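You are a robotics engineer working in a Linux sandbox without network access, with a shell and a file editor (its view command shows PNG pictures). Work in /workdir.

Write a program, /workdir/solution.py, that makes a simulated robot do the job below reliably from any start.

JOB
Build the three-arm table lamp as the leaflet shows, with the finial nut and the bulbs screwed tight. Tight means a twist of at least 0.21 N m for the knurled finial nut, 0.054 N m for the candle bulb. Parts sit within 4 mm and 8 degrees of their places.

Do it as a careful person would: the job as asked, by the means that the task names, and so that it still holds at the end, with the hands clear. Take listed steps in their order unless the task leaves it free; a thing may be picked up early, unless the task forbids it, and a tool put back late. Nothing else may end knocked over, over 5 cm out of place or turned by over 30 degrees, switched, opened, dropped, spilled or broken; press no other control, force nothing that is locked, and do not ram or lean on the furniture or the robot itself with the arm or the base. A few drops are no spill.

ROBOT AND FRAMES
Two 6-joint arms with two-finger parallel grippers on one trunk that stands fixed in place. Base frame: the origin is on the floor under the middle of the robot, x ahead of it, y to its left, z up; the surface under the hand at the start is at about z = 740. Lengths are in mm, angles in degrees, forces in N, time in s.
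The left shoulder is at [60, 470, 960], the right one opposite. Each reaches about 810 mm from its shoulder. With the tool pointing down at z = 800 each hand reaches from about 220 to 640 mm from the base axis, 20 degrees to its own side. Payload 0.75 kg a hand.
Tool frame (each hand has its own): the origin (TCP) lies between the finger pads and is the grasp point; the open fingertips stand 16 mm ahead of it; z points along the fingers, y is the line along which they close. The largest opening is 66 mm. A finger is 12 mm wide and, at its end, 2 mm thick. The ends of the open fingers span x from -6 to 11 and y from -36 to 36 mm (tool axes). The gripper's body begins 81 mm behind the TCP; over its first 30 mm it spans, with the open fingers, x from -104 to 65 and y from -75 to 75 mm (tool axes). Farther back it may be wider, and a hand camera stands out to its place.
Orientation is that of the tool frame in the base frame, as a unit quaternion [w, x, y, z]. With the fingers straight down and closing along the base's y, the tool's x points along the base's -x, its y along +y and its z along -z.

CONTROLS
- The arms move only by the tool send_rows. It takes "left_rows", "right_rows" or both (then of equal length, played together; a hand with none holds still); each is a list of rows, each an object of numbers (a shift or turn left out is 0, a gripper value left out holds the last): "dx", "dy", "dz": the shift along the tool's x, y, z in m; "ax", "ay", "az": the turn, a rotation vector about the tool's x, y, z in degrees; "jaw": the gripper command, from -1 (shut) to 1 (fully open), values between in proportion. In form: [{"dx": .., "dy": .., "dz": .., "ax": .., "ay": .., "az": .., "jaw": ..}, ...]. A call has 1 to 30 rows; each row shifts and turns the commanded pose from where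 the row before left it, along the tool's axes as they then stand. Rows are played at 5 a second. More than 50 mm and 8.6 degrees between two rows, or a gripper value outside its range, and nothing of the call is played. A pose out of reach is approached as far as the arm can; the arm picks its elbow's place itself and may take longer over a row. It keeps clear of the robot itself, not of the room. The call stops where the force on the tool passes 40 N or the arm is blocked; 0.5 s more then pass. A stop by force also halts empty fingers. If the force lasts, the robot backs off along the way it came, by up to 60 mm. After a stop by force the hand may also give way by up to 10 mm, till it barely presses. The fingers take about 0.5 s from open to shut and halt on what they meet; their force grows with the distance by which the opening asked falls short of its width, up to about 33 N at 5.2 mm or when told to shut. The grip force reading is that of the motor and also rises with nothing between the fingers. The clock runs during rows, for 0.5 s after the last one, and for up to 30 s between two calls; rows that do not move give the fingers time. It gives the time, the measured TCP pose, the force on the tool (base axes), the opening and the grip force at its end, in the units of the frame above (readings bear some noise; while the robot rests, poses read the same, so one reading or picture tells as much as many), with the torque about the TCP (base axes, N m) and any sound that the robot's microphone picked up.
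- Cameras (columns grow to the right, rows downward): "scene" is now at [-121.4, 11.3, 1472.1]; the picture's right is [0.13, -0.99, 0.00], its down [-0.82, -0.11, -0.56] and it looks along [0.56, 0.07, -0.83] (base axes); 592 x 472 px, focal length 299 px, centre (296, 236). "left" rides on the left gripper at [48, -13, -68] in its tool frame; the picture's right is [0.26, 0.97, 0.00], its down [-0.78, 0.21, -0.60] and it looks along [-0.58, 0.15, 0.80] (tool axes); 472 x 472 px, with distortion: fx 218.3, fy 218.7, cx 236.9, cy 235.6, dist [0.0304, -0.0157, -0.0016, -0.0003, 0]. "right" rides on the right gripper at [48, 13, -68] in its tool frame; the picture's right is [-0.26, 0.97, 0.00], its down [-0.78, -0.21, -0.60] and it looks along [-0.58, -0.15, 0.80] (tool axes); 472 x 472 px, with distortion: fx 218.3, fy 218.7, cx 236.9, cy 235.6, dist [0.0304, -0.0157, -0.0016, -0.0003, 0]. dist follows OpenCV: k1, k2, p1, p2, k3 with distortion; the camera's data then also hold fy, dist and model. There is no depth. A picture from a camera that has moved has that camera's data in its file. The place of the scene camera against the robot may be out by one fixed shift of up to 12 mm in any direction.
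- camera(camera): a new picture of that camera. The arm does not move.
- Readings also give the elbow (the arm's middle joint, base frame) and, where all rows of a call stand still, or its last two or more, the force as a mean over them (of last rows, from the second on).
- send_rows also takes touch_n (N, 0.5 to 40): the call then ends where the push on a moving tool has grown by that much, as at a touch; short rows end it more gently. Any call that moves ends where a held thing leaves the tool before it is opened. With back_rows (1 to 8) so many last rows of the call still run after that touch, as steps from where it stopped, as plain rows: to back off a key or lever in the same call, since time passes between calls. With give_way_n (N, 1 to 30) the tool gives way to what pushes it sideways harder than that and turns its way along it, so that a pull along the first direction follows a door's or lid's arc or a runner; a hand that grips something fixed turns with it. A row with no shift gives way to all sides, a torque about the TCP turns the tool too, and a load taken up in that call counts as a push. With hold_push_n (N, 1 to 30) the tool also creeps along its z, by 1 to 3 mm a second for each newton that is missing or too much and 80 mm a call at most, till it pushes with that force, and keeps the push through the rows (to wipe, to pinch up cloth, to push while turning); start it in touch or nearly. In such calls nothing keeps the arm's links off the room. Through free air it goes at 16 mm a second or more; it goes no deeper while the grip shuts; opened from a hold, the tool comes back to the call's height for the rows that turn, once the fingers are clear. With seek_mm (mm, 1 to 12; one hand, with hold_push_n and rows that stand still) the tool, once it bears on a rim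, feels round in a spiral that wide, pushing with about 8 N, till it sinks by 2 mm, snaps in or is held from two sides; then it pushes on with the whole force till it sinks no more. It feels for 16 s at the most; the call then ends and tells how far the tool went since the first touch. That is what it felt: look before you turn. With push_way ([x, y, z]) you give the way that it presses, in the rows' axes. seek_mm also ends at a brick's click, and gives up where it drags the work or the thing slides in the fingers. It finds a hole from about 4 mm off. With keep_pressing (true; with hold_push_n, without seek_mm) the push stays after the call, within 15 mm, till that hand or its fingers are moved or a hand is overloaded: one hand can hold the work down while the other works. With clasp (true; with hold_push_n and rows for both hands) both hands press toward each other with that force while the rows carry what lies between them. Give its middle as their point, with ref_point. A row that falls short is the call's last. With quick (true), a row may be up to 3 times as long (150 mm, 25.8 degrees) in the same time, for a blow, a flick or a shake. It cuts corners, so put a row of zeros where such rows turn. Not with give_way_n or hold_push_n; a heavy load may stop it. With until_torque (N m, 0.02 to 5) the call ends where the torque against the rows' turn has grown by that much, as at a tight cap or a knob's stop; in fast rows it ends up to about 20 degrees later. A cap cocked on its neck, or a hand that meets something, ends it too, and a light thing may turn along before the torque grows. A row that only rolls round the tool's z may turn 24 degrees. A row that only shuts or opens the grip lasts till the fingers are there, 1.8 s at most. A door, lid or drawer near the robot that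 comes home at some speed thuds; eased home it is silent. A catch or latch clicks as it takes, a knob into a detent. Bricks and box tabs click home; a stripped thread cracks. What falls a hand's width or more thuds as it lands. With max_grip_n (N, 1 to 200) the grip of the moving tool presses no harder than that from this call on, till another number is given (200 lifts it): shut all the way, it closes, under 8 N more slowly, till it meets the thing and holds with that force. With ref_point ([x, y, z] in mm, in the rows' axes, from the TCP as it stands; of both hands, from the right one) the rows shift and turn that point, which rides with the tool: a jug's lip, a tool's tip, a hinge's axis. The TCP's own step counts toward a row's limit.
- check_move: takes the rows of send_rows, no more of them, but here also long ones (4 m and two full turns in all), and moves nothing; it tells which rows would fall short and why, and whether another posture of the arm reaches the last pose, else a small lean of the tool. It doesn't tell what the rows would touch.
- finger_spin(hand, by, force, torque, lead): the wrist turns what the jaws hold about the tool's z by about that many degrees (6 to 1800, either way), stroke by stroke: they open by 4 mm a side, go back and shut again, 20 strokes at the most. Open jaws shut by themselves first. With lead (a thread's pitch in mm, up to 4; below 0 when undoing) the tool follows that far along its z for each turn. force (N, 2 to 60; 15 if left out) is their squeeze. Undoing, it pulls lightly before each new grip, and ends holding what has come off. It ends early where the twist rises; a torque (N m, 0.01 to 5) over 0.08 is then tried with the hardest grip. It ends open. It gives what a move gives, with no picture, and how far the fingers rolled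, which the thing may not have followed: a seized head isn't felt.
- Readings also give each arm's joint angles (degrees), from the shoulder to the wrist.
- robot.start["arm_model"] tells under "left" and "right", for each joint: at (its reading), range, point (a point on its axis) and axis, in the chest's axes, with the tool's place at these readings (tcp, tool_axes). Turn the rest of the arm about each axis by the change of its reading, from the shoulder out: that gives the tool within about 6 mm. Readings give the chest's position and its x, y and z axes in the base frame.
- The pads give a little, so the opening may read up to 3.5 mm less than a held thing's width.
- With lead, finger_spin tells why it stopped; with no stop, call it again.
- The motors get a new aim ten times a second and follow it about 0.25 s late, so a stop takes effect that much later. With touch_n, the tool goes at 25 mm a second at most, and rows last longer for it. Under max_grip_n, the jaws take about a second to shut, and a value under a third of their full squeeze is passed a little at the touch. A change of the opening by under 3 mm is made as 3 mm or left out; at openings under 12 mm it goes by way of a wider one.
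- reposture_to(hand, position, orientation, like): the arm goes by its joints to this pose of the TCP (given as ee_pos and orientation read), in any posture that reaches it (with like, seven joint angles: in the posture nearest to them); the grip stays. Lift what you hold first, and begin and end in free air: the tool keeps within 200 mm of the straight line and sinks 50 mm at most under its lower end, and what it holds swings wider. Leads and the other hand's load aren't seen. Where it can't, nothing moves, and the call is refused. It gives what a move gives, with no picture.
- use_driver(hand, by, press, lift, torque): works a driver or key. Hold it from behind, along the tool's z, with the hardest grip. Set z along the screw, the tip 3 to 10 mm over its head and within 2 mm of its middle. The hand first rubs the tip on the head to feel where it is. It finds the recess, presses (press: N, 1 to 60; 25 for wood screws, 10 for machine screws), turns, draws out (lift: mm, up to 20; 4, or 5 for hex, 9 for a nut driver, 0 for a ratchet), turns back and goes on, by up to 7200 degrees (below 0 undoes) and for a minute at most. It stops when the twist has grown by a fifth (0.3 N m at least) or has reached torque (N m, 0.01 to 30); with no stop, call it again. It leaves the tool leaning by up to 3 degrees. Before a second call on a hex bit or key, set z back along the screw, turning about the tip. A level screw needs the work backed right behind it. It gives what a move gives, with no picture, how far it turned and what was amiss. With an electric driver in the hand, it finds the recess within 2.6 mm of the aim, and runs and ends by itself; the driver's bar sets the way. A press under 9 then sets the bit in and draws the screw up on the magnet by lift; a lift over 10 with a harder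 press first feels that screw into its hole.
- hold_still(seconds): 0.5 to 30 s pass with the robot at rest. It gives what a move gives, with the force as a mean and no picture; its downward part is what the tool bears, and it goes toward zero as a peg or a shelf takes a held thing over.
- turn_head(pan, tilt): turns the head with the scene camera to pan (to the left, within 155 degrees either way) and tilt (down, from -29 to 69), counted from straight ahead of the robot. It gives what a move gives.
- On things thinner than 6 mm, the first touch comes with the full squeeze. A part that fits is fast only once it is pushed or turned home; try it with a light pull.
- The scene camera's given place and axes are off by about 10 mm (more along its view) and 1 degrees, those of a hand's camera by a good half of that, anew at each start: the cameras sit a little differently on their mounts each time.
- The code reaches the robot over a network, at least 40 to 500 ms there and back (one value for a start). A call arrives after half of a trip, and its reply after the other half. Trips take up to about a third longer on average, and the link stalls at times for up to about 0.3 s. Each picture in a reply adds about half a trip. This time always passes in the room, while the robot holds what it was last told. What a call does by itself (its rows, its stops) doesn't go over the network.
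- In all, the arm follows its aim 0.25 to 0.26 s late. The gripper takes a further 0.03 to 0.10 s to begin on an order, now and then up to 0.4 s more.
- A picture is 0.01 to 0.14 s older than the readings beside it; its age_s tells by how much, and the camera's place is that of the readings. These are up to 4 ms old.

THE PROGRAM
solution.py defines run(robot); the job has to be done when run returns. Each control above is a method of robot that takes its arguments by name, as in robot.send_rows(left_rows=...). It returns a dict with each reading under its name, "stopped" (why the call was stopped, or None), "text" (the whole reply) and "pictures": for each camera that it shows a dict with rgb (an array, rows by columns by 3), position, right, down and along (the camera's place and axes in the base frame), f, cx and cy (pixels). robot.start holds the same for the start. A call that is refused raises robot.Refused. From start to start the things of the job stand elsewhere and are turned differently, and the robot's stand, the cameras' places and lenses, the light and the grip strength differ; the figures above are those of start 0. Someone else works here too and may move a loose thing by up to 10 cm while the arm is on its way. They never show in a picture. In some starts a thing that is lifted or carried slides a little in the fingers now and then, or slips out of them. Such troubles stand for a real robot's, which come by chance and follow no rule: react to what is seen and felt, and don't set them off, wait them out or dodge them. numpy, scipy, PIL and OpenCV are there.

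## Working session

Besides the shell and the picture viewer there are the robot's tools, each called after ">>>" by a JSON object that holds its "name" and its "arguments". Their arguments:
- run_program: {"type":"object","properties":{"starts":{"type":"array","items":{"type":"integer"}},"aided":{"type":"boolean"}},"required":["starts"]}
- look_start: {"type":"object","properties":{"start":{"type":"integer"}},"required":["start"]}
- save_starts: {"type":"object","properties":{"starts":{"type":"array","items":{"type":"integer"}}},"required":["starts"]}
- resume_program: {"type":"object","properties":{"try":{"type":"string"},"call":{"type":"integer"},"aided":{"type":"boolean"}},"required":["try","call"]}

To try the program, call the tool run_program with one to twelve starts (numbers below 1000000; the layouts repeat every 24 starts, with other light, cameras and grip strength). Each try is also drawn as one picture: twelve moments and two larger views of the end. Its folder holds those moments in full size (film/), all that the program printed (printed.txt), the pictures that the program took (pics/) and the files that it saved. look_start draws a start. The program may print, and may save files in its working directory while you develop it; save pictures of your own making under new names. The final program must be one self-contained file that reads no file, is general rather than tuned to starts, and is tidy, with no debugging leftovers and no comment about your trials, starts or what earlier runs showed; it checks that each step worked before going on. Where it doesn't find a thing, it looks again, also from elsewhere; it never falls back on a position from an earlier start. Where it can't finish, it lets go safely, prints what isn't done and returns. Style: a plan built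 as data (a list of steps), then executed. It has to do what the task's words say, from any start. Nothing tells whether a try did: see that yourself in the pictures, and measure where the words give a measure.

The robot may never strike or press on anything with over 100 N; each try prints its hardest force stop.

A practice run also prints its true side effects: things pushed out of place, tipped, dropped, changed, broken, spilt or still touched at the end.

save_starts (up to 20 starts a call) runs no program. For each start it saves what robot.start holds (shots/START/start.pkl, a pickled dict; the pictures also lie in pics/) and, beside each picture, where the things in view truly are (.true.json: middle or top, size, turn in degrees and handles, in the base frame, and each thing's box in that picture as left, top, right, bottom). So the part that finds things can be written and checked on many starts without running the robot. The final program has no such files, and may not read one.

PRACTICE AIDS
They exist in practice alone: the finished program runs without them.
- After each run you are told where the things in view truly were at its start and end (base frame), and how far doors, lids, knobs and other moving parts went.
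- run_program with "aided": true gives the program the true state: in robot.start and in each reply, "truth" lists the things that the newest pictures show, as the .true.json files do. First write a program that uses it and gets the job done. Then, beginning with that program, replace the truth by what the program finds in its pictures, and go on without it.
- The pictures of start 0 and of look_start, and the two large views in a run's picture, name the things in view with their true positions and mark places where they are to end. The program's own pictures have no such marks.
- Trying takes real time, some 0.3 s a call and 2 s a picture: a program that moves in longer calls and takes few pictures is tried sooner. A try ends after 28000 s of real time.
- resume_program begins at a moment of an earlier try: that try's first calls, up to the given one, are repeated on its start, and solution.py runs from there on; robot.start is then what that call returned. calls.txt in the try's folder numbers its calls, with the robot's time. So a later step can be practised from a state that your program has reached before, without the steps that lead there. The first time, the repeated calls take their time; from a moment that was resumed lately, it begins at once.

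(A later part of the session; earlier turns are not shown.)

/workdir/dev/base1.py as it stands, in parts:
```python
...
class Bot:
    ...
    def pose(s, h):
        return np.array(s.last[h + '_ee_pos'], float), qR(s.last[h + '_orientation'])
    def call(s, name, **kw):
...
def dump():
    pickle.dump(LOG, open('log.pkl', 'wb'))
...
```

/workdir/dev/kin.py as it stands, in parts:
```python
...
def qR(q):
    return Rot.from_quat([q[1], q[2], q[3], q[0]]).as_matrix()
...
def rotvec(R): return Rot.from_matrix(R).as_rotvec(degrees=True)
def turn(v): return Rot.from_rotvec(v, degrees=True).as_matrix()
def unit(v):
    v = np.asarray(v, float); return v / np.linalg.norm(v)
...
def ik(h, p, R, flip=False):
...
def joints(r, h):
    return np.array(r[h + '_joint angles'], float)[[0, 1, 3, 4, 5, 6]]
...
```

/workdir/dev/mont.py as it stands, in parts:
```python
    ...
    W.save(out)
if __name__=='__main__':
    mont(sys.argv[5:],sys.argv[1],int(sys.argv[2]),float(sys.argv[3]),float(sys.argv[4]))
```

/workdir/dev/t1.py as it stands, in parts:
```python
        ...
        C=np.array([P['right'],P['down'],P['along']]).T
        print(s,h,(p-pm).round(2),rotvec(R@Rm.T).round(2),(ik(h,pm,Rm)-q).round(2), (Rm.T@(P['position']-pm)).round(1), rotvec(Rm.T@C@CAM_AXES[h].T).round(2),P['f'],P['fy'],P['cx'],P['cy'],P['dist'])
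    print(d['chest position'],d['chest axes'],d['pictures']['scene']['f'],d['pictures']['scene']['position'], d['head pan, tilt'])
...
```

>>> {"name": "run_program", "arguments": {"starts": [0,1,2], "aided": true}}

```text
start 0: the program ran to its end; ended at 300 s after 194 calls; force stops 0; side effects: none; picture: runs/006_start0/film.png
truly, at the start (base frame, mm): lamp foot middle [513.0, -50.0, 829.0], turned -90.0 degrees; brass stem middle [365.0, -169.0, 767.0], turned 66.0 degrees; china bead middle [400.0, 21.0, 764.0], turned -114.0 degrees; lamp hub middle [423.0, 100.0, 762.0], turned -90.0 degrees; hub cover middle [373.0, -42.0, 756.0], turned -90.0 degrees; lamp arm middle [383.0, -262.0, 800.0], turned -90.0 degrees; drip pan middle [329.0, 180.0, 755.0], turned 77.0 degrees; candle sleeve middle [541.0, 77.0, 763.0], turned 12.0 degrees; tulip shade middle [408.0, 246.0, 783.0], turned 79.0 degrees; lamp arm middle [478.0, -262.0, 800.0], turned -90.0 degrees; drip pan middle [488.0, 188.0, 755.0], turned -90.0 degrees; candle sleeve middle [488.0, 91.0, 763.0], turned 56.0 degrees; tulip shade middle [380.0, 382.0, 774.0], turned -44.0 degrees; lamp arm middle [573.0, -262.0, 800.0], turned -90.0 degrees; drip pan middle [583.0, 188.0, 755.0], turned -90.0 degrees; candle sleeve middle [543.0, -159.0, 763.0], turned -45.0 degrees
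truly, at the end (base frame, mm): lamp foot middle [513.0, -50.0, 829.0], turned -90.0 degrees; brass stem middle [365.0, -169.0, 767.0], turned 66.0 degrees; china bead middle [400.0, 21.0, 764.0], turned -114.0 degrees; lamp hub middle [423.0, 100.0, 762.0], turned -90.0 degrees; hub cover middle [373.0, -42.0, 756.0], turned -90.0 degrees; lamp arm middle [383.0, -262.0, 800.0], turned -90.0 degrees; drip pan middle [329.0, 180.0, 755.0], turned 77.0 degrees; candle sleeve middle [541.0, 77.0, 763.0], turned 12.0 degrees; tulip shade middle [408.0, 246.0, 783.0], turned 79.0 degrees; lamp arm middle [478.0, -262.0, 800.0], turned -90.0 degrees; drip pan middle [488.0, 188.0, 755.0], turned -90.0 degrees; candle sleeve middle [488.0, 91.0, 763.0], turned 56.0 degrees; tulip shade middle [380.0, 382.0, 774.0], turned -44.0 degrees; lamp arm middle [573.0, -262.0, 800.0], turned -90.0 degrees; drip pan middle [583.0, 188.0, 755.0], turned -90.0 degrees; candle sleeve middle [543.0, -159.0, 763.0], turned -45.0 degrees
rr [-2.9  0.8  1.1] [ 0.1 -0.3 -0.4] F [-5.0, 6.8, -1.7] None 234.7 []
155 left cmd [336.1 178.2 998.8] err [ 3.1 -2.2 -5.6] [ 0.4 -0.2 -0.1] F [5.8, -5.3, -0.7] None 238.3 []
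157 left cmd [ 320.4  202.7 1030. ] err [-0.8 -1.  -7.8] [0.5 0.7 0.6] F [0.6, -0.9, -2.9] None 241.9 []
159 left cmd [273.9 345.9 968.1] err [-0.7 -3.1 -1.3] [-0.4  0.2 -0.1] F [2.2, -1.9, 0.7] None 245.0 []
161 left cmd [507.2 279.1 976.9] err [-2.4 -1.3 -0.3] [-0.7  0.3  0.2] F [-4.4, 3.3, -1.6] None 248.2 []
163 left cmd [441.9 123.6 978.7] err [-2.2  1.5 -0.9] [ 0.3  0.1 -0.1] F [-5.3, 5.5, -2.0] None 252.4 []
165 left cmd [ 392.1  194.7 1013.6] err [ 0.4 -5.3 -9.5] [ 0.6 -0.  -0.1] F [6.6, -7.3, 0.5] None 254.8 []
167 left cmd [ 329.3  292.9 1008.4] err [ 0.5  0.1 -0.4] [ 0.3  0.1 -0.1] F [4.5, -2.6, 1.0] None 259.3 []
169 left cmd [311.3 216.3 975.8] err [-2.1  1.1 -0.8] [ 0.  -0.2  0. ] F [-3.2, 3.1, -1.5] None 262.7 []
171 left cmd [303.6 220.3 975.9] err [-1.2  1.1  0.9] [-0.4 -0.1  0.1] F [-2.2, 4.9, -0.9] None 265.4 []
173 left cmd [ 264.4  223.2 1024.9] err [-0.3 -2.  -2.2] [ 0.3  0.1 -0. ] F [2.1, -5.6, -0.7] None 268.6 []
175 left cmd [507.2 419.6 982.5] err [-3.5 -0.7 -3.1] [-0.4  0.5  0.3] F [-5.0, 0.8, -1.3] None 272.9 []
177 left cmd [ 333.7  232.7 1004. ] err [ 3.8 -1.2 -4.6] [ 0.2 -0.1 -0. ] F [5.9, -3.4, 0.5] None 276.1 []
179 left cmd [ 448.7  375.9 1007.5] err [-0.3 -4.5 -2.8] [-0.6  0.1  0.1] F [-5.8, 1.9, -2.4] None 279.0 []
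181 left cmd [380. 200. 975.] err [ 4.7 -1.9  3.6] [-0.  -0.6 -0.4] F [-0.2, 0.4, 2.4] None 281.8 []
182 left cmd [ 326.1  163.2 1026.4] err [ 4.3 -1.  -9. ] [1.3 0.4 0. ] F [1.3, -0.2, -2.7] None 283.3 []
183 left cmd [380. 200. 975.] err [ 3.  -3.6  5.8] [-0.6 -0.4  0.3] F [0.4, 0.2, 2.5] None 284.8 []
185 left cmd [423.9 245.6 927.1] err [ 1.1 -2.4  3.8] [-0.5 -0.1  0.3] F [1.0, -0.8, 1.9] None 287.2 []
186 left cmd [380. 200. 975.] err [ -2.8   2.4 -10.7] [ 1.1  0.6 -0.2] F [0.6, -0.8, -2.8] None 288.8 []
188 left cmd [ 326.1  163.2 1026.4] err [ 0.  -0.1 -8.7] [ 1.2  0.5 -0.2] F [0.4, -0.1, -2.7] None 291.2 []
189 left cmd [380. 200. 975.] err [-0.7 -2.3  5.8] [-0.4 -0.2  0.2] F [1.0, 0.2, 2.0] None 292.7 []
191 left cmd [423.9 245.6 927.1] err [-0.6 -4.1  4.5] [-0.5 -0.1  0.3] F [-0.5, -0.9, 1.7] None 295.0 []
192 left cmd [380. 200. 975.] err [-0.2  3.9 -7.9] [ 0.8  0.7 -0.3] F [0.2, -0.8, -3.6] None 296.5 []
194 left cmd [ 200.  420. 1050.] err [ 1.7 -2.5  0.6] [-0.5 -0.6 -0.1] F [2.3, -1.0, 1.1] None 300.2 []
188.21131825447083

start 1: the program ran to its end; ended at 266 s after 194 calls; force stops 0; side effects: none; picture: runs/006_start1/film.png
truly, at the start (base frame, mm): lamp foot middle [460.0, -110.0, 829.0], turned -89.0 degrees; brass stem middle [457.0, -228.0, 767.0], turned 123.0 degrees; china bead middle [319.0, -27.0, 764.0], turned -89.0 degrees; lamp hub middle [349.0, 50.0, 762.0], turned -20.0 degrees; hub cover middle [312.0, -97.0, 756.0], turned 12.0 degrees; lamp arm middle [334.0, -324.0, 800.0], turned -89.0 degrees; drip pan middle [311.0, 137.0, 755.0], turned -171.0 degrees; candle sleeve middle [458.0, 40.0, 763.0], turned -89.0 degrees; tulip shade middle [334.0, 212.0, 783.0], turned -89.0 degrees; lamp arm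 middle [429.0, -322.0, 800.0], turned -89.0 degrees; drip pan middle [431.0, 128.0, 755.0], turned -89.0 degrees; candle sleeve middle [554.0, -28.0, 763.0], turned -89.0 degrees; tulip shade middle [334.0, 322.0, 774.0], turned 47.0 degrees; lamp arm middle [524.0, -321.0, 800.0], turned -89.0 degrees; drip pan middle [526.0, 130.0, 755.0], turned -89.0 degrees; candle sleeve middle [337.0, -193.0, 763.0], turned -79.0 degrees
truly, at the end (base frame, mm): lamp foot middle [460.0, -110.0, 829.0], turned -89.0 degrees; brass stem middle [457.0, -228.0, 767.0], turned 123.0 degrees; china bead middle [319.0, -27.0, 764.0], turned -89.0 degrees; lamp hub middle [349.0, 50.0, 762.0], turned -20.0 degrees; hub cover middle [312.0, -97.0, 756.0], turned 12.0 degrees; lamp arm middle [334.0, -324.0, 800.0], turned -89.0 degrees; drip pan middle [311.0, 137.0, 755.0], turned -171.0 degrees; candle sleeve middle [458.0, 40.0, 763.0], turned -89.0 degrees; tulip shade middle [334.0, 212.0, 783.0], turned -89.0 degrees; lamp arm middle [429.0, -322.0, 800.0], turned -89.0 degrees; drip pan middle [431.0, 128.0, 755.0], turned -89.0 degrees; candle sleeve middle [554.0, -28.0, 763.0], turned -89.0 degrees; tulip shade middle [334.0, 322.0, 774.0], turned 47.0 degrees; lamp arm middle [524.0, -321.0, 800.0], turned -89.0 degrees; drip pan middle [526.0, 130.0, 755.0], turned -89.0 degrees; candle sleeve middle [337.0, -193.0, 763.0], turned -79.0 degrees
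.  -0.7  0.8] [-0.1  0.4  0.3] F [2.0, -2.5, 1.8] None 206.8 []
155 left cmd [ 446.7  203.2 1021.2] err [-1.6  1.   0.4] [-0.7  0.2  0.3] F [-5.4, 5.2, -3.7] None 209.5 []
157 left cmd [ 299.2  305.3 1020.7] err [ 3.7 -2.2 -1.7] [-0.4  0.2 -0.3] F [3.6, -4.6, -0.1] None 212.1 []
159 left cmd [ 412.1  129.2 1015.7] err [-1.5  2.7 -0.2] [0.5 0.1 0.1] F [-6.6, 4.4, -2.8] None 215.2 []
161 left cmd [290.8 174.1 996.2] err [ 1.9 -1.7 -1.8] [ 0.3  0.6 -0. ] F [2.7, -4.9, 1.1] None 218.9 []
163 left cmd [ 434.5  120.1 1030.3] err [2.6 2.5 1.5] [ 0.3 -0.3  0.8] F [-7.2, 6.4, -3.7] None 221.4 []
165 left cmd [ 252.5  325.7 1017.7] err [ 2.2 -0.9  0.1] [0.  0.1 0. ] F [4.2, -1.6, 1.4] None 224.6 []
167 left cmd [ 489.9  366.7 1003.5] err [-2.2  0.9 -0.8] [-0.6  0.6  0.7] F [-6.1, 2.0, -1.8] None 227.4 []
169 left cmd [293.2 163.5 970.7] err [ 2.  -0.4 -1.1] [ 0.8 -0.1 -0. ] F [2.7, -5.8, 0.6] None 231.2 []
171 left cmd [ 551.4  252.1 1005.7] err [0.3 1.5 0.2] [-0.3  0.4  0.3] F [-8.7, 5.1, -3.1] None 235.4 []
173 left cmd [ 441.3  243.1 1026.9] err [ 2.7 -1.5 -7. ] [ 0.3  0.7 -0.3] F [7.3, -3.2, 0.4] None 237.7 []
175 left cmd [ 302.1  402.2 1004.4] err [-0.3 -1.5  0.3] [-0.8  0.1 -0.2] F [3.9, -2.1, 1.5] None 242.1 []
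177 left cmd [297.5 215.7 995.4] err [-2.1  2.9 -0.4] [-0.  -0.5  0.2] F [-4.3, 3.7, -1.0] None 245.0 []
179 left cmd [ 343.2  151.6 1010.2] err [-1.8  2.   0.3] [-0.1  0.4 -0.3] F [-2.7, 2.1, -0.3] None 247.1 []
181 left cmd [380. 200. 975.] err [-3.3 -1.5  1.3] [-0.6  0.5  0.3] F [-5.6, 3.8, -1.8] None 249.2 []
182 left cmd [ 326.1  163.2 1026.4] err [  0.3  -0.8 -10.2] [ 0.8  0.6 -0.1] F [0.2, -0.6, -2.7] None 250.6 []
183 left cmd [380. 200. 975.] err [-2.  -2.6  6.3] [-0.8 -0.   0.1] F [0.1, -0.6, 1.3] None 251.9 []
185 left cmd [423.9 245.6 927.1] err [-2.9 -3.6  6.6] [-1.1 -0.3  0.5] F [0.4, -0.8, 1.4] None 254.0 []
186 left cmd [380. 200. 975.] err [-0.2  2.  -7.7] [ 1.   1.  -0.3] F [0.1, -1.0, -3.4] None 255.3 []
188 left cmd [ 326.1  163.2 1026.4] err [ 1.7  1.6 -7.8] [ 1.   0.6 -0.2] F [-0.5, -0.3, -3.2] None 257.1 []
189 left cmd [380. 200. 975.] err [ 0.6 -3.   6. ] [-0.6 -0.2  0.5] F [0.2, 0.1, 2.3] None 258.6 []
191 left cmd [423.9 245.6 927.1] err [ 0.3 -2.4  6.7] [-1.  -0.2  0.5] F [-0.3, -0.3, 3.5] None 260.6 []
192 left cmd [380. 200. 975.] err [ 1.2  2.5 -7.6] [ 1.   0.9 -0.3] F [0.7, -1.2, -3.4] None 262.0 []
194 left cmd [ 200.  420. 1050.] err [ 1.6 -1.2  0.5] [-0.7 -0.5 -0.1] F [3.4, -1.2, 1.3] None 265.4 []
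170.6581175327301

start 2: the program ran to its end; ended at 204 s after 194 calls; force stops 0; side effects: none; picture: runs/006_start2/film.png
truly, at the start (base frame, mm): lamp foot middle [470.0, -99.0, 829.0], turned -90.0 degrees; brass stem middle [482.0, -212.0, 767.0], turned -106.0 degrees; china bead middle [330.0, -14.0, 764.0], turned -90.0 degrees; lamp hub middle [444.0, 47.0, 762.0], turned 124.0 degrees; hub cover middle [330.0, -91.0, 756.0], turned -90.0 degrees; lamp arm middle [339.0, -311.0, 800.0], turned -90.0 degrees; drip pan middle [351.0, 139.0, 755.0], turned -90.0 degrees; candle sleeve middle [566.0, 73.0, 763.0], turned 70.0 degrees; tulip shade middle [387.0, 230.0, 783.0], turned 9.0 degrees; lamp arm middle [434.0, -311.0, 800.0], turned -90.0 degrees; drip pan middle [446.0, 139.0, 755.0], turned -90.0 degrees; candle sleeve middle [363.0, 77.0, 763.0], turned 13.0 degrees; tulip shade middle [464.0, 364.0, 774.0], turned 20.0 degrees; lamp arm middle [529.0, -311.0, 800.0], turned -90.0 degrees; drip pan middle [541.0, 139.0, 755.0], turned -90.0 degrees; candle sleeve middle [320.0, -166.0, 763.0], turned 0.0 degrees
truly, at the end (base frame, mm): lamp foot middle [470.0, -99.0, 829.0], turned -90.0 degrees; brass stem middle [482.0, -212.0, 767.0], turned -106.0 degrees; china bead middle [330.0, -14.0, 764.0], turned -90.0 degrees; lamp hub middle [444.0, 47.0, 762.0], turned 124.0 degrees; hub cover middle [330.0, -91.0, 756.0], turned -90.0 degrees; lamp arm middle [339.0, -311.0, 800.0], turned -90.0 degrees; drip pan middle [351.0, 139.0, 755.0], turned -90.0 degrees; candle sleeve middle [566.0, 73.0, 763.0], turned 70.0 degrees; tulip shade middle [387.0, 230.0, 783.0], turned 9.0 degrees; lamp arm middle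 [434.0, -311.0, 800.0], turned -90.0 degrees; drip pan middle [446.0, 139.0, 755.0], turned -90.0 degrees; candle sleeve middle [363.0, 77.0, 763.0], turned 13.0 degrees; tulip shade middle [464.0, 364.0, 774.0], turned 20.0 degrees; lamp arm middle [529.0, -311.0, 800.0], turned -90.0 degrees; drip pan middle [541.0, 139.0, 755.0], turned -90.0 degrees; candle sleeve middle [320.0, -166.0, 763.0], turned 0.0 degrees
401.  979. ] err [-1.5 -3.9 -0.2] [-0.6  0.4  0.3] F [3.6, -1.9, 1.3] None 159.4 []
155 left cmd [364.8 173.5 977.7] err [-3.1 -0.9  1.2] [-0.2  0.2 -0.3] F [-2.0, 3.6, -1.7] None 161.7 []
157 left cmd [ 543.5  283.4 1010. ] err [-0.1  2.6 -0.2] [-0.4  0.1  0.3] F [-8.6, 2.1, -1.7] None 164.3 []
159 left cmd [313.  179.  968.6] err [-1.9 -2.3 -5.4] [ 0.5  0.4 -0.2] F [2.9, -4.5, -0.2] None 167.0 []
161 left cmd [ 389.5  150.4 1015.9] err [-2.4  2.1 -0.9] [ 0.2 -0.3 -0.2] F [-2.9, 3.2, -2.0] None 168.9 []
163 left cmd [361.5 407.7 990.3] err [-0.7 -0.1 -1.2] [-0.8  0.4 -0.1] F [4.2, -1.3, 1.1] None 171.1 []
165 left cmd [ 429.1  389.  1015.2] err [-2.4  0.5 -2. ] [-0.3 -0.  -0.2] F [-5.8, 0.7, -2.2] None 173.4 []
167 left cmd [293.9 402.3 997.2] err [0.7 0.9 0.5] [-0.6  0.4  0.5] F [4.0, -0.3, 2.0] None 176.7 []
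169 left cmd [388.7 252.5 987.1] err [-1.   0.6  1. ] [-0.2  0.  -0.1] F [-4.8, 1.2, -1.2] None 178.9 []
171 left cmd [340.4 336.7 998.8] err [ 1.7 -1.8 -1.1] [-0.6  0.5 -0.5] F [4.1, -2.0, 1.3] None 181.0 []
173 left cmd [ 398.9  156.3 1009.3] err [ 1.   6.6 -0.1] [-0.4  0.4  0.3] F [-4.4, 3.0, -2.6] None 182.9 []
175 left cmd [290.5 283.3 987.6] err [ 0.6 -1.5 -0.6] [-0.6  0.2  0.1] F [3.5, -3.6, 0.3] None 184.7 []
177 left cmd [489.2 203.4 986.8] err [-0.  -1.1  0.1] [0.  0.2 0.4] F [-8.6, 5.1, -2.8] None 187.0 []
179 left cmd [266.2 277.2 988.3] err [ 2.5 -1.  -1.1] [ 0.1  0.2 -0.1] F [2.6, -2.1, 0.9] None 189.7 []
181 left cmd [380. 200. 975.] err [-1.4  1.5  0.9] [-0.3  0.1 -0.1] F [-3.7, 2.4, -2.6] None 191.9 []
182 left cmd [ 326.1  163.2 1026.4] err [ 2.1  2.9 -9.1] [ 0.9  0.7 -0.1] F [0.3, -0.2, -2.7] None 193.0 []
183 left cmd [380. 200. 975.] err [1.2 1.4 3. ] [-0.4  0.1  0.2] F [0.5, 0.3, 2.0] None 194.1 []
185 left cmd [423.9 245.6 927.1] err [ 1.2 -0.8  3.2] [-1.1  0.1  0.6] F [0.8, -0.1, 2.8] None 195.4 []
186 left cmd [380. 200. 975.] err [  1.7   2.9 -10.9] [ 0.7  1.  -0.3] F [-0.1, -1.0, -2.9] None 196.4 []
188 left cmd [ 326.1  163.2 1026.4] err [ 0.2  1.4 -8.8] [0.8 0.7 0. ] F [0.5, -0.9, -2.9] None 197.7 []
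189 left cmd [380. 200. 975.] err [-2.3 -0.7  8.6] [-0.7 -0.   0.5] F [-0.4, -0.3, 2.3] None 198.7 []
191 left cmd [423.9 245.6 927.1] err [-3.1 -4.1  5.3] [-1.1 -0.2  0.2] F [0.7, -0.1, 1.7] None 200.0 []
192 left cmd [380. 200. 975.] err [-0.5 -1.3 -8.3] [ 1.   1.  -0.3] F [0.6, -0.5, -2.5] None 201.0 []
194 left cmd [ 200.  420. 1050.] err [2.6 0.3 1.8] [-0.9 -0.5 -0. ] F [3.0, -0.8, 1.9] None 203.7 []
146.40302085876465
```

```bash
cd /workdir/dev
cat > t3.py <<'EOF'
from kin import *
import pickle
np.set_printoptions(suppress=True,linewidth=200,precision=2)
L=pickle.load(open('../runs/006_start0/log.pkl','rb'))
for i,e in enumerate(L):
    if e['name'] in('send_rows','hold_still') and 48<i<137:
        h='right'; qc=ik(h,*e['cmd'][h]); r=e['r']; q=joints(r,h)
        print(i,e['cmd'][h][0].round(0),np.array(r[h+'_ee_pos']),(q-qc).round(2),np.array(r[h+'_wrist_force']))
EOF
python3 t3.py
```

```text
49 [ 380. -200.  975.] [ 378.1 -200.2  976.1] [-0.16 -0.54  0.57  0.6  -0.43  0.24] [0.  1.  1.8]
51 [ 424. -246.  927.] [ 422.6 -244.2  932.4] [-0.06 -0.54 -0.23  0.8   0.37 -0.06] [0.5 0.4 1.6]
52 [ 380. -200.  975.] [ 377.6 -202.4  962.6] [-0.16  0.86  1.27  0.3  -0.83 -0.56] [ 0.4  0.1 -3.8]
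54 [ 326. -163. 1026.] [ 326.1 -164.8 1017.1] [-0.26  0.76  0.77  0.1  -0.43 -0.36] [ 0.4  0.7 -2.8]
55 [ 380. -200.  975.] [ 376.7 -198.9  980.6] [ 0.04 -0.84  0.07  0.8   0.27  0.24] [1.  0.1 2.3]
57 [ 424. -246.  927.] [ 422.3 -245.1  931.5] [-0.26 -0.54 -0.13  1.    0.37 -0.36] [ 0.6 -0.6  2.9]
58 [ 380. -200.  975.] [ 378.1 -200.7  965.9] [-0.06  0.76  0.67  0.4  -0.43 -0.56] [ 0.7 -0.6 -3.1]
60 [ 383. -200.  975.] [ 380.  -199.7  969.7] [ 0.01  0.33  0.59  0.5  -0.32 -0.29] [-2.  -1.1 -3.3]
61 [ 386. -200.  975.] [ 382.8 -200.1  972.3] [ 0.07 -0.1   0.61  0.5  -0.21 -0.13] [-2.2 -2.5 -2.4]
62 [ 389. -200.  975.] [ 385.5 -200.2  975. ] [ 0.03 -0.54  0.74  0.5  -0.4  -0.17] [-4.7 -3.6 -1.4]
63 [ 392. -200.  975.] [ 388.9 -200.9  974.6] [-0.02 -0.68  0.98  0.5  -0.6  -0.22] [-4.9 -3.2 -2. ]
64 [ 395. -200.  975.] [ 390.5 -200.7  975.5] [ 0.03 -0.82  1.13  0.5  -0.51 -0.17] [-4.  -4.  -1.4]
65 [ 398. -200.  975.] [ 395.2 -200.2  976. ] [-0.02 -0.57  0.68  0.6  -0.31 -0.22] [-4.8 -3.9 -1.5]
66 [ 395. -200.  975.] [ 395.3 -200.2  976. ] [-0.27 -0.12  0.03  0.6  -0.11 -0.47] [ 0.8  0.6 -0.2]
67 [ 392. -200.  975.] [ 391.9 -200.3  972.9] [-0.32  0.32 -0.02  0.6  -0.   -0.52] [4.8 3.8 1.3]
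68 [ 389. -200.  975.] [ 389.9 -199.9  970.8] [-0.37  0.66 -0.16  0.6  -0.   -0.67] [5.1 4.1 0.5]
69 [ 386. -200.  975.] [ 387.7 -198.9  970.2] [-0.33  1.1  -0.59  0.6   0.19 -0.63] [ 6.9  5.5 -0.1]
70 [ 383. -200.  975.] [ 383.8 -199.7  970.1] [-0.29  0.93 -0.31  0.6   0.18 -0.59] [5.6 4.3 1.2]
71 [ 380. -200.  975.] [ 381.  -200.3  969.1] [-0.36  0.96 -0.23  0.6   0.07 -0.66] [ 6.   5.  -0.3]
72 [ 377. -200.  975.] [ 377.5 -200.4  970.1] [-0.32  0.79 -0.14  0.6   0.05 -0.62] [ 6.1  4.4 -0.1]
73 [ 374. -200.  975.] [ 374.1 -200.3  968.9] [-0.29  0.81  0.06  0.6  -0.07 -0.59] [6.1 4.7 0.6]
74 [ 371. -200.  975.] [ 371.3 -200.   969.9] [-0.26  0.73 -0.03  0.6  -0.   -0.66] [ 5.2  4.5 -0.6]
75 [ 368. -200.  975.] [ 369.3 -200.8  969.5] [-0.44  0.85 -0.12  0.6  -0.03 -0.74] [ 5.4  4.1 -0.4]
76 [ 365. -200.  975.] [ 366.2 -200.5  970.1] [-0.42  0.87 -0.2   0.6   0.03 -0.72] [6.2 5.  1.2]
77 [ 362. -200.  975.] [ 363.  -201.6  970.6] [-0.5   0.68 -0.08  0.6   0.1  -0.8 ] [6.2 4.3 0.1]
78 [ 365. -200.  975.] [ 362.9 -201.5  970.7] [-0.22  0.17  0.6   0.6  -0.17 -0.52] [ 0.2 -0.6  0.1]
79 [ 368. -200.  975.] [ 364.6 -201.9  971.7] [-0.24 -0.15  0.88  0.6  -0.23 -0.34] [-1.6 -1.7 -1.2]
80 [ 371. -200.  975.] [ 368.3 -200.8  975.7] [-0.06 -0.57  0.67  0.6  -0.3  -0.36] [-3.9 -3.8 -0.7]
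81 [ 374. -200.  975.] [ 371.2 -201.4  976.3] [-0.19 -0.79  0.86  0.6  -0.37 -0.39] [-4.  -3.8 -1.9]
82 [ 377. -200.  975.] [ 373.6 -201.2  976.2] [-0.12 -0.81  0.86  0.6  -0.35 -0.32] [-4.5 -3.3 -1.4]
83 [ 380. -200.  975.] [ 376.2 -201.5  974.7] [-0.06 -0.74  1.07  0.6  -0.43 -0.26] [-5.1 -3.6 -2. ]
84 [ 380. -197.  975.] [ 378.6 -199.3  975.8] [-0.37 -0.6   0.69  0.6  -0.29 -0.57] [-4.3 -2.4 -1.7]
85 [ 380. -194.  975.] [ 378.2 -195.7  975.5] [-0.28 -0.57  0.82  0.6  -0.45 -0.58] [-5.3 -3.5 -0.8]
86 [ 380. -191.  975.] [ 378.6 -192.8  976.5] [-0.38 -0.54  0.55  0.6  -0.21 -0.68] [-3.5 -4.2 -2.3]
87 [ 380. -188.  975.] [ 378.4 -189.8  975.2] [-0.29 -0.51  0.69  0.6  -0.38 -0.59] [-5.1 -4.9 -0.1]
88 [ 380. -185.  975.] [ 378.9 -187.4  975.8] [-0.39 -0.59  0.74  0.6  -0.35 -0.69] [-4.  -5.  -2.2]
89 [ 380. -182.  975.] [ 377.8 -184.1  975.2] [-0.29 -0.67  0.9   0.6  -0.53 -0.59] [-3.9 -4.3 -1.6]
90 [ 380. -185.  975.] [ 378.  -184.   975.2] [ 0.01 -0.19  0.34  0.6  -0.25 -0.29] [-2.4 -1.6 -1.2]
91 [ 380. -188.  975.] [ 379.  -185.5  974.7] [ 0.01  0.19 -0.21  0.6  -0.08 -0.09] [2.5 2.3 1.7]
92 [ 380. -191.  975.] [ 379.7 -188.3  973.3] [ 0.02  0.56 -0.45  0.6  -0.01 -0.08] [3.8 2.9 1.3]
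93 [ 380. -194.  975.] [ 378.5 -190.7  970.5] [ 0.22  0.93 -0.38  0.6   0.15  0.12] [4.5 4.2 0.3]
94 [ 380. -197.  975.] [ 378.4 -193.3  969.6] [ 0.23  1.1  -0.51  0.6   0.31  0.13] [5.7 4.4 0.3]
95 [ 380. -200.  975.] [ 379.2 -196.8  969.3] [ 0.14  1.16 -0.53  0.6   0.27  0.04] [5.2 4.6 0.5]
96 [ 380. -203.  975.] [ 378.8 -199.7  969. ] [ 0.16  1.22 -0.54  0.6   0.32  0.06] [6.5 4.9 0.2]
97 [ 380. -206.  975.] [ 379.  -202.5  970.3] [ 0.18  1.18 -0.65  0.6   0.37  0.08] [5.6 5.1 0.7]
98 [ 380. -209.  975.] [ 378.9 -206.7  969.3] [ 0.1   1.03 -0.35  0.6   0.22 -0.  ] [5.4 4.6 0.4]
99 [ 380. -212.  975.] [ 379.5 -209.3  969.2] [ 0.12  1.18 -0.54  0.6   0.36 -0.08] [6.2 4.5 0.9]
100 [ 380. -215.  975.] [ 378.5 -212.1  969.5] [ 0.15  1.03 -0.33  0.6   0.2   0.05] [5.5 4.7 1.1]
101 [ 380. -218.  975.] [ 379.1 -215.   969.1] [ 0.18  1.17 -0.41  0.6   0.24 -0.02] [5.7 4.6 0.2]
102 [ 380. -215.  975.] [ 379.1 -215.5  968.9] [-0.25  0.73  0.17  0.6  -0.   -0.35] [ 1.3  1.8 -1.3]
103 [ 380. -212.  975.] [ 378.  -212.9  969.8] [-0.18  0.38  0.56  0.6  -0.14 -0.48] [-1.9 -1.4 -1.7]
104 [ 380. -209.  975.] [ 378.1 -210.1  972.8] [-0.2   0.03  0.45  0.6  -0.08 -0.5 ] [-2.2 -2.5 -1.8]
105 [ 380. -206.  975.] [ 378.2 -207.3  976.3] [-0.22 -0.32  0.25  0.6   0.07 -0.52] [-4.8 -4.1 -2. ]
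106 [ 380. -203.  975.] [ 377.6 -204.7  976. ] [-0.24 -0.48  0.56  0.5   0.02 -0.44] [-4.6 -4.5 -1.2]
107 [ 380. -200.  975.] [ 377.2 -200.2  975.7] [ 0.04 -0.44  0.47  0.5  -0.03 -0.16] [-4.4 -4.6 -1.9]
108 [ 380. -200.  978.] [ 377.2 -199.5  977.8] [ 0.04 -0.32  0.49  0.5  -0.17 -0.16] [-4.3 -3.  -1.8]
109 [ 380. -200.  981.] [ 377.4 -199.5  980.1] [ 0.04 -0.1   0.41  0.5  -0.2  -0.16] [-3.9 -3.8 -1.6]
110 [ 380. -200.  984.] [ 376.9 -200.   980.3] [ 0.04  0.01  0.83  0.5  -0.44 -0.16] [-1.  -0.5 -1.4]
111 [ 380. -200.  987.] [ 376.6 -200.2  982.2] [ 0.04  0.11  0.87  0.5  -0.38 -0.16] [-2.4 -1.1 -2.6]
112 [ 380. -200.  990.] [ 376.8 -200.3  985. ] [ 0.04  0.21  0.71  0.5  -0.22 -0.16] [-1.3 -1.8 -1.8]
113 [ 380. -200.  993.] [ 376.9 -200.1  987.5] [ 0.04  0.31  0.65  0.5  -0.26 -0.16] [-2.   0.  -2.5]
114 [ 380. -200.  990.] [ 377.9 -199.6  987.7] [-0.06  0.21  0.21  0.5   0.08 -0.16] [2.9 2.4 0.8]
115 [ 380. -200.  987.] [ 378.6 -199.   986.7] [-0.06  0.01 -0.03  0.5   0.02 -0.16] [3.2 2.6 1.8]
116 [ 380. -200.  984.] [ 378.5 -199.2  984.4] [-0.06 -0.09  0.03  0.5   0.06 -0.16] [1.5 2.4 2.3]
117 [ 380. -200.  981.] [ 378.9 -199.5  982.6] [-0.16 -0.2  -0.09  0.5   0.2  -0.16] [2.9 1.3 1.6]
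118 [ 380. -200.  978.] [ 379.2 -199.6  981.2] [-0.16 -0.32 -0.21  0.5   0.13 -0.16] [1.3 0.3 2.5]
119 [ 380. -200.  975.] [ 379.1 -199.9  978.4] [-0.16 -0.44 -0.03  0.5   0.17 -0.16] [0.6 0.8 2.6]
120 [ 380. -200.  972.] [ 379.2 -199.5  976.3] [-0.16 -0.46 -0.14  0.5   0.2  -0.16] [0.2 1.4 2.2]
121 [ 380. -200.  969.] [ 379.7 -199.1  973.5] [-0.16 -0.39 -0.34  0.5   0.23 -0.26] [0.7 0.1 2.5]
122 [ 380. -200.  966.] [ 380.  -199.   970.6] [-0.16 -0.33 -0.43  0.5   0.26 -0.26] [0.4 1.4 2.3]
123 [ 380. -200.  963.] [ 379.6 -199.6  967.3] [-0.16 -0.37 -0.22  0.5   0.19 -0.26] [0.3 0.2 2.8]
124 [ 380. -200.  960.] [ 380.4 -198.9  963.9] [-0.16 -0.22 -0.4   0.5   0.22 -0.26] [-0.1  0.   3.2]
125 [ 380. -200.  957.] [ 379.6 -199.4  960.9] [-0.16 -0.37 -0.18  0.5   0.15 -0.26] [0.3 0.4 2.7]
126 [ 380. -200.  960.] [ 379.1 -200.   960.5] [-0.16 -0.22  0.2   0.5  -0.18 -0.26] [-1.7 -1.2 -0.7]
127 [ 380. -200.  963.] [ 377.9 -201.3  960.5] [-0.16 -0.07  0.58  0.5  -0.21 -0.26] [-0.9 -1.4 -1.1]
128 [ 380. -200.  966.] [ 377.9 -200.9  963. ] [-0.16  0.07  0.47  0.5  -0.14 -0.26] [-2.8 -3.4 -2.3]
129 [ 380. -200.  969.] [ 377.6 -200.8  964.6] [-0.16  0.21  0.56  0.5  -0.27 -0.26] [-2.8 -2.3 -2.1]
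130 [ 380. -200.  972.] [ 377.9 -200.8  966.5] [-0.16  0.34  0.56  0.5  -0.3  -0.26] [-0.7 -2.1 -3.6]
131 [ 380. -200.  975.] [ 377.6 -201.1  967.4] [-0.16  0.46  0.77  0.5  -0.43 -0.26] [-0.6 -0.9 -2.4]
132 [ 380. -200.  975.] [ 377.9 -201.   968.3] [-0.16  0.46  0.67  0.5  -0.33 -0.26] [-0.9 -0.2 -2.5]
133 [ 380. -200.  975.] [ 378.2 -200.8  969. ] [-0.16  0.36  0.57  0.5  -0.33 -0.26] [ 0.  -0.1 -2.2]
134 [ 380. -200.  975.] [ 378.2 -200.7  969.6] [-0.16  0.36  0.57  0.5  -0.33 -0.26] [-0.5  0.1 -1.7]
135 [ 200. -420. 1050.] [ 200.4 -419.8 1050.7] [-0.95 -0.14 -0.11  0.8  -0.15 -1.35] [2.  1.6 1.7]
136 [ 200. -420. 1050.] [ 199.2 -420.7 1050.2] [-1.15 -0.24  0.09  0.8   0.05 -1.35] [2.3 1.2 1.7]
```

```bash
cd /workdir/dev; cat > ba.py <<'EOF'
from kin import *
import pickle,sys,itertools
from scipy.optimize import least_squares
from scipy.sparse import lil_matrix
np.set_printoptions(suppress=True,linewidth=200,precision=2)
def KD(P): return np.array([[P['f'],0,P['cx']],[0,P.get('fy',P['f']),P['cy']],[0,0,1]]), np.array(P.get('dist',np.zeros(5)),float)
def load(runs):
    V=[]
    for run in runs:
        for i,e in enumerate(pickle.load(open(f'../runs/{run}/log.pkl','rb'))):
            if e['name']=='camera' and e['kw']['camera']!='scene':
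                h=e['kw']['camera']; P=e['r']['pictures'][h]
                C=np.array([P['right'],P['down'],P['along']]).T; u,_,v=np.linalg.svd(C)
                V.append(dict(h=h,P=P,C=u@v,c=np.array(P['position']),q=joints(e['last'],h),p=np.array(e['last'][h+'_ee_pos']),R=qR(e['last'][h+'_orientation']),cmd=e['cmd'][h],run=run,i=i,truth=e['r']['truth']))
    return V
if __name__=='__main__':
    V=load(sys.argv[2:])
    sift=cv2.SIFT_create(contrastThreshold=0.015)
    for h in ('left','right'):
        m=np.median([v['P']['rgb'].max(2) for v in V if v['h']==h],0)<55
        m=cv2.dilate(m.astype(np.uint8),np.ones((11,11),np.uint8))
        for v in V:
            if v['h']!=h: continue
            g=cv2.cvtColor(v['P']['rgb'],cv2.COLOR_RGB2GRAY)
            k,d=sift.detectAndCompute(g,(1-m)*255)
            px=np.array([a.pt for a in k])-0.25
            v['n']=cv2.undistortPoints(px[:,None],*KD(v['P']))[:,0]; v['d']=d; v['px']=px
    par={}
    def find(a):
        while par.setdefault(a,a)!=a: a=par[a]
        return a
    bf=cv2.BFMatcher()
    for i,j in itertools.combinations(range(len(V)),2):
        a,b=V[i],V[j]
        M=[m for m,n in bf.knnMatch(a['d'],b['d'],k=2) if m.distance<0.7*n.distance]
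        if len(M)<15: continue
        x=a['n'][[m.queryIdx for m in M]]; y=b['n'][[m.trainIdx for m in M]]
        E,ok=cv2.findEssentialMat(x,y,np.eye(3),cv2.RANSAC,0.999,0.7/218)
        if ok is None or ok.sum()<14: continue
        for m,o in zip(M,ok[:,0]):
            if o: par[find((i,m.queryIdx))]=find((j,m.trainIdx))
    T={}
    for a in list(par): T.setdefault(find(a),[]).append(a)
    obs=[];X=[]
    for t in T.values():
        if len(t)<4 or len({a[0] for a in t})<len(t): continue
        A=np.zeros((3,3));B=np.zeros(3)
        for i,k in t:
            d=unit(V[i]['C']@np.r_[V[i]['n'][k],1]); Q=np.eye(3)-np.outer(d,d); A+=Q;B+=Q@V[i]['c']
        if np.linalg.eigvalsh(A)[0]/len(t)<0.004: continue
        x=np.linalg.solve(A,B)
        e=[]
        for i,k in t:
            y=V[i]['C'].T@(x-V[i]['c']); e.append(np.linalg.norm(y[:2]/y[2]-V[i]['n'][k])*218 if y[2]>0 else 1e3)
        if max(e)>35: continue
        for i,k in t: obs.append((i,len(X),*V[i]['n'][k]))
        X.append(x)
    obs=np.array(obs);X=np.array(X);vi=obs[:,0].astype(int);xi=obs[:,1].astype(int);n=len(V)
    print(len(X),len(obs),np.bincount(vi,minlength=n))
    C=np.array([v['C'] for v in V]);c=np.array([v['c'] for v in V]);C0=C.copy();c0=c.copy()
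    from scipy.sparse import csr_matrix,diags
    from scipy.sparse.linalg import spsolve
    for it in range(40):
        D=X[xi]-c[vi]; y=np.einsum('nji,nj->ni',C[vi],D); r=(y[:,:2]/y[:,2:]-obs[:,2:])*218
        e=np.linalg.norm(r,axis=1); s=max(0.4,8*0.8**it); w=1/np.sqrt(1+(e/s)**2)/0.4
        Jp=np.zeros((len(r),2,3));Jp[:,0,0]=Jp[:,1,1]=1/y[:,2];Jp[:,:,2]=-y[:,:2]/y[:,2:]**2;Jp*=218
        JX=Jp@C[vi].transpose(0,2,1); Jr=np.cross(JX,D[:,None,:])*math.pi/180
        Jall=np.concatenate([-JX,Jr,JX],2)*w[:,None,None]
        cols=np.concatenate([vi[:,None]*6+np.arange(6),6*n+xi[:,None]*3+np.arange(3)],1)
        J=csr_matrix((Jall.ravel(),(np.repeat(np.arange(2*len(r)),9),np.repeat(cols,2,0).ravel())),shape=(2*len(r),6*n+3*len(X)))
        pw=np.r_[np.tile([1/15**2]*3+[1/10**2]*3,n),np.full(3*len(X),1e-7)]
        pr=np.r_[np.c_[c-c0,rotvec(C@C0.transpose(0,2,1))].ravel(),np.zeros(3*len(X))]
        d=-spsolve((J.T@J+diags(pw)).tocsc(),J.T@(r*w[:,None]).ravel()+pw*pr)
        dc=d[:6*n].reshape(n,6);c=c+dc[:,:3];C=turn(dc[:,3:])@C;X=X+d[6*n:].reshape(-1,3)
    print('median err',np.median(e))
    for i,v in enumerate(V):
        v['Ct']=C[i];v['ct']=c[i];v['cnt']=int(((vi==i)&(e<1)).sum())
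        print(v['h'][0],v['i'],v['cnt'],v['q'].round(0),(c[i]-c0[i]).round(1),rotvec(C[i]@C0[i].T).round(1),(v['R'].T@rotvec(C[i]@C0[i].T)).round(1))
        for k in ('n','d','px'): del v[k]
    pickle.dump((V,X,obs,e),open(sys.argv[1],'wb'))
EOF
time python3 ba.py ba0.pkl 006_start0
```

```text
895 8029 [193 179 215 110  50  42  78 195 215 144 202 149 118 191 305 197 152 144  62  50 195 171 324 297 291 303 154 155 174  82  76  69  76 110 185  45  92 123  69 162  84  60 201 181  40 109 195 106 232
 220 246 211]
median err 0.23399270622122262
r 4 175 [ 39.  -1. 101.  18.  83.  -2.] [-1.  -1.9 -3.2] [-0.1 -5.   2.1] [ 3.3 -3.  -3.1]
r 6 162 [ 72.  33.  58. -23.  82.  81.] [-16.6   4.6   7.4] [ 2.4 -3.9  4. ] [-4.3 -3.4 -2.6]
r 8 195 [41. 15. 88. -6. 90. -5.] [-0.7  1.3 -1.2] [ 0.3 -4.5  3.8] [ 3.9 -3.6 -2.7]
r 10 95 [ 10.  30.  61.   9. 100. -22.] [ 0.4 -2.2 -8.4] [-2.8 -4.3  2.3] [ 5.  -1.6 -2.1]
r 12 39 [ 48.  50.  32.  22. 110.  80.] [-14.4   4.1  -5.2] [ 0.9 -4.6  0.7] [-2.5 -3.7 -1.4]
r 14 31 [ 42.  30.  71.  10. 107.  54.] [-11.4  -2.1  -6. ] [ 0.6 -4.7  2.9] [-0.6 -5.2 -1.9]
r 16 62 [ 51.  30.  66.   6. 104.  -0.] [-6.4  3.  -5.1] [ 1.3 -4.7  2.7] [ 3.7 -3.7 -1.9]
r 18 182 [ 19.   1. 110. -15.  62. -28.] [ 4.8 -0.7  4.4] [-1.7 -3.9  4.9] [ 4.3 -2.2 -4.3]
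r 20 190 [39. 16. 82. -2. 61. 28.] [-4.4  0.6  2.9] [-0.3 -4.7  3.2] [-0.1 -4.1 -4. ]
r 22 131 [ 64.  21.  76. -12.  59.  61.] [-13.8   4.2   6.8] [ 2.  -4.4  3.7] [-3.  -3.6 -3.9]
r 24 187 [30. 26. 70. 18. 82. -7.] [-2.3  0.9 -5.1] [-1.1 -4.9  1.9] [ 3.5 -2.6 -3.1]
r 26 136 [66. 14. 82. -1. 71. 40.] [-9.5  3.1  3. ] [ 2.5 -4.6  3. ] [-0.8 -4.8 -3.6]
r 28 107 [ 22.  -0. 106.  18.  74. -48.] [ 3.  -2.5 -2.1] [-1.8 -4.8  2.6] [ 4.4  0.3 -3.6]
r 30 167 [ 51.  33.  51. -10. 113.  -8.] [-4.8  4.3 -0.7] [ 1.1 -4.5  2.8] [ 3.8 -3.6 -1.2]
r 32 286 [ 47.  22.  76. -15.  87.  17.] [-3.1  2.9  2.3] [ 0.5 -4.4  4. ] [ 1.8 -5.  -2.7]
r 34 174 [ 30. -18. 122.   7.  76. -14.] [ 2.  -5.6 -0.2] [-0.9 -4.9  3.1] [ 3.9 -2.6 -3.5]
r 36 140 [ 31.  17.  87.   0.  61. -38.] [1.2 3.8 2.6] [-0.9 -5.   3.5] [ 4.1 -1.6 -4.3]
r 38 132 [ 28.  27.  61.   1.  88. -49.] [1.1 4.3 0.4] [-1.1 -5.   2.5] [ 4.9 -0.1 -2.8]
r 40 57 [ 26. -16. 118.  -8.  61.  18.] [-0.1 -6.3  2.8] [-1.4 -4.6  3.8] [ 0.9 -4.4 -4.2]
r 42 47 [ 26.  -7. 111.  21.  78. -56.] [ 2.4 -2.3 -1.2] [-1.4 -4.9  2.1] [ 4.4  1.  -3.3]
r 44 175 [54.  1. 99. -7. 65. 48.] [-7.   0.7  3.6] [ 1.3 -4.7  3.6] [-1.6 -4.4 -3.8]
r 46 153 [ 42.  45.  37.  18. 105.  37.] [-9.8  3.2 -5.9] [ 0.3 -4.7  1.1] [ 0.8 -4.5 -1.8]
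r 50 302 [40. 12. 90.  1. 77. 10.] [-2.   0.3 -0.7] [ 0.1 -4.7  3.4] [ 2.2 -4.1 -3.5]
r 53 275 [40. 14. 91.  0. 77. 10.] [-2.3  0.2 -1.1] [ 0.1 -4.7  3.5] [ 2.4 -4.1 -3.5]
r 56 276 [40. 12. 90.  1. 78. 10.] [-2.2  0.6 -0.9] [ 0.1 -4.8  3.4] [ 2.3 -4.1 -3.4]
r 59 287 [40. 14. 90.  0. 77. 10.] [-2.2  0.4 -0.7] [ 0.1 -4.7  3.5] [ 2.4 -4.1 -3.5]
l 137 133 [44. 17. 82. 14. 78. -4.] [ 4.1 -3.7  1.1] [-1.2  3.   2.4] [ 2.8  0.6 -2.8]
l 139 138 [ 68.  35.  48. -23.  85.  28.] [11.2 -1.9  0.8] [-0.4  3.5  1.6] [ 1.9  2.8 -1.7]
l 141 155 [ 49.   5. 100.   2.  67.  40.] [ 4.9 -0.1  1.1] [-1.1  3.1  2.7] [ 1.3  2.6 -3.1]
l 143 69 [ 25.  30.  56.  15.  83. -78.] [ 2.1 -2.5 -2.1] [-2.3  2.1  1.7] [ 1.  -2.4 -2.4]
l 145 68 [23. 18. 85.  9. 81.  8.] [3.7 1.5 0.2] [-2.   2.2  2.5] [ 2.7  1.4 -2.5]
l 147 62 [ 18. -27. 132.  -2.  66.   3.] [ 1.6 -2.7  2.1] [-2.2  1.9  2.8] [ 2.1  1.3 -3.1]
l 149 68 [65. 16. 77.  6. 64. 24.] [ 8.4 -5.9  4. ] [-0.3  3.7  2. ] [ 1.8  2.  -3.3]
l 151 96 [ 21.  -9. 116.  -6.  61. -59.] [-1.  -2.6 -2.4] [-2.2  1.8  2.8] [ 2.1 -1.2 -3.2]
l 153 173 [58. 27. 67. -8. 79. 24.] [ 7.3 -0.8 -0.2] [-0.8  3.2  2.1] [ 2.1  2.4 -2.3]
l 155 37 [34. 19. 83. 27. 95. 36.] [4.  1.1 3. ] [-1.6  2.9  2.3] [ 2.5  2.6 -1.9]
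l 157 74 [ 41.  14.  81.   9. 102. -13.] [ 1.8 -1.4 -0. ] [-1.3  2.8  2. ] [ 3.4  0.2 -1.3]
l 159 110 [ 31. -36. 144.   0.  45. -24.] [ 1.4 -4.2  3.3] [-2.   2.5  2.8] [ 1.8  0.4 -3.8]
l 161 59 [ 30.  25.  72. -15.  82. -63.] [ 1.8  1.5 -4.7] [-1.9  2.4  2.3] [ 2.7 -1.8 -2. ]
l 163 141 [ 49.  28.  67. -17.  80.  41.] [ 7.5  3.6 -0.1] [-1.3  3.1  2.2] [ 1.2  3.2 -2.1]
l 165 72 [ 47.  22.  71. -15.  97.  41.] [5.7 3.9 0.4] [-1.2  2.9  2.2] [ 1.4  3.3 -1.3]
l 167 48 [ 28. -22. 127.  11.  49. -64.] [ 1.  -5.7  1.6] [-2.2  2.4  2.6] [ 1.3 -1.  -3.8]
l 169 177 [ 47.  -9. 118.  -4.  53.  18.] [ 4.3 -1.3  2.6] [-1.2  3.1  2.8] [ 1.7  1.9 -3.5]
l 171 165 [ 56.   4. 103. -18.  81.  27.] [3.3 2.3 0.1] [-0.8  2.9  2.8] [ 2.3  2.8 -1.9]
l 173 33 [ 65.  -5. 106. -24.  84.  75.] [5.1 3.4 3.5] [-0.5  3.4  2.5] [-0.6  3.9 -1.7]
l 175 98 [  6.   8.  96.   0.  60. -67.] [ 0.3 -0.6 -3.5] [-2.7  1.1  2.8] [ 1.5 -1.5 -3.4]
l 177 173 [30.  4. 99. 19. 81. -8.] [ 2.5 -3.6  1.9] [-1.7  2.5  2.5] [ 2.9  0.2 -2.6]
l 179 98 [ 18.  10.  88.  -7.  84. -17.] [ 3.2  0.8 -1.1] [-2.2  1.9  2.3] [ 3.   0.5 -2.1]
l 183 215 [40. 13. 88.  0. 78. 10.] [ 3.8 -0.1 -0. ] [-1.4  2.7  2.5] [ 2.6  1.7 -2.5]
l 186 207 [40. 14. 91. -0. 77. 10.] [ 3.8 -0.1 -0. ] [-1.4  2.8  2.6] [ 2.7  1.7 -2.5]
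l 189 226 [40. 13. 89.  0. 78. 10.] [ 4.1 -0.  -0.1] [-1.5  2.8  2.5] [ 2.6  1.7 -2.5]
l 192 199 [40. 14. 90. -0. 77. 10.] [ 3.4 -0.1 -0.1] [-1.4  2.7  2.6] [ 2.6  1.6 -2.5]
real	1m4.643s
user	1m7.119s
sys	0m1.886s
```

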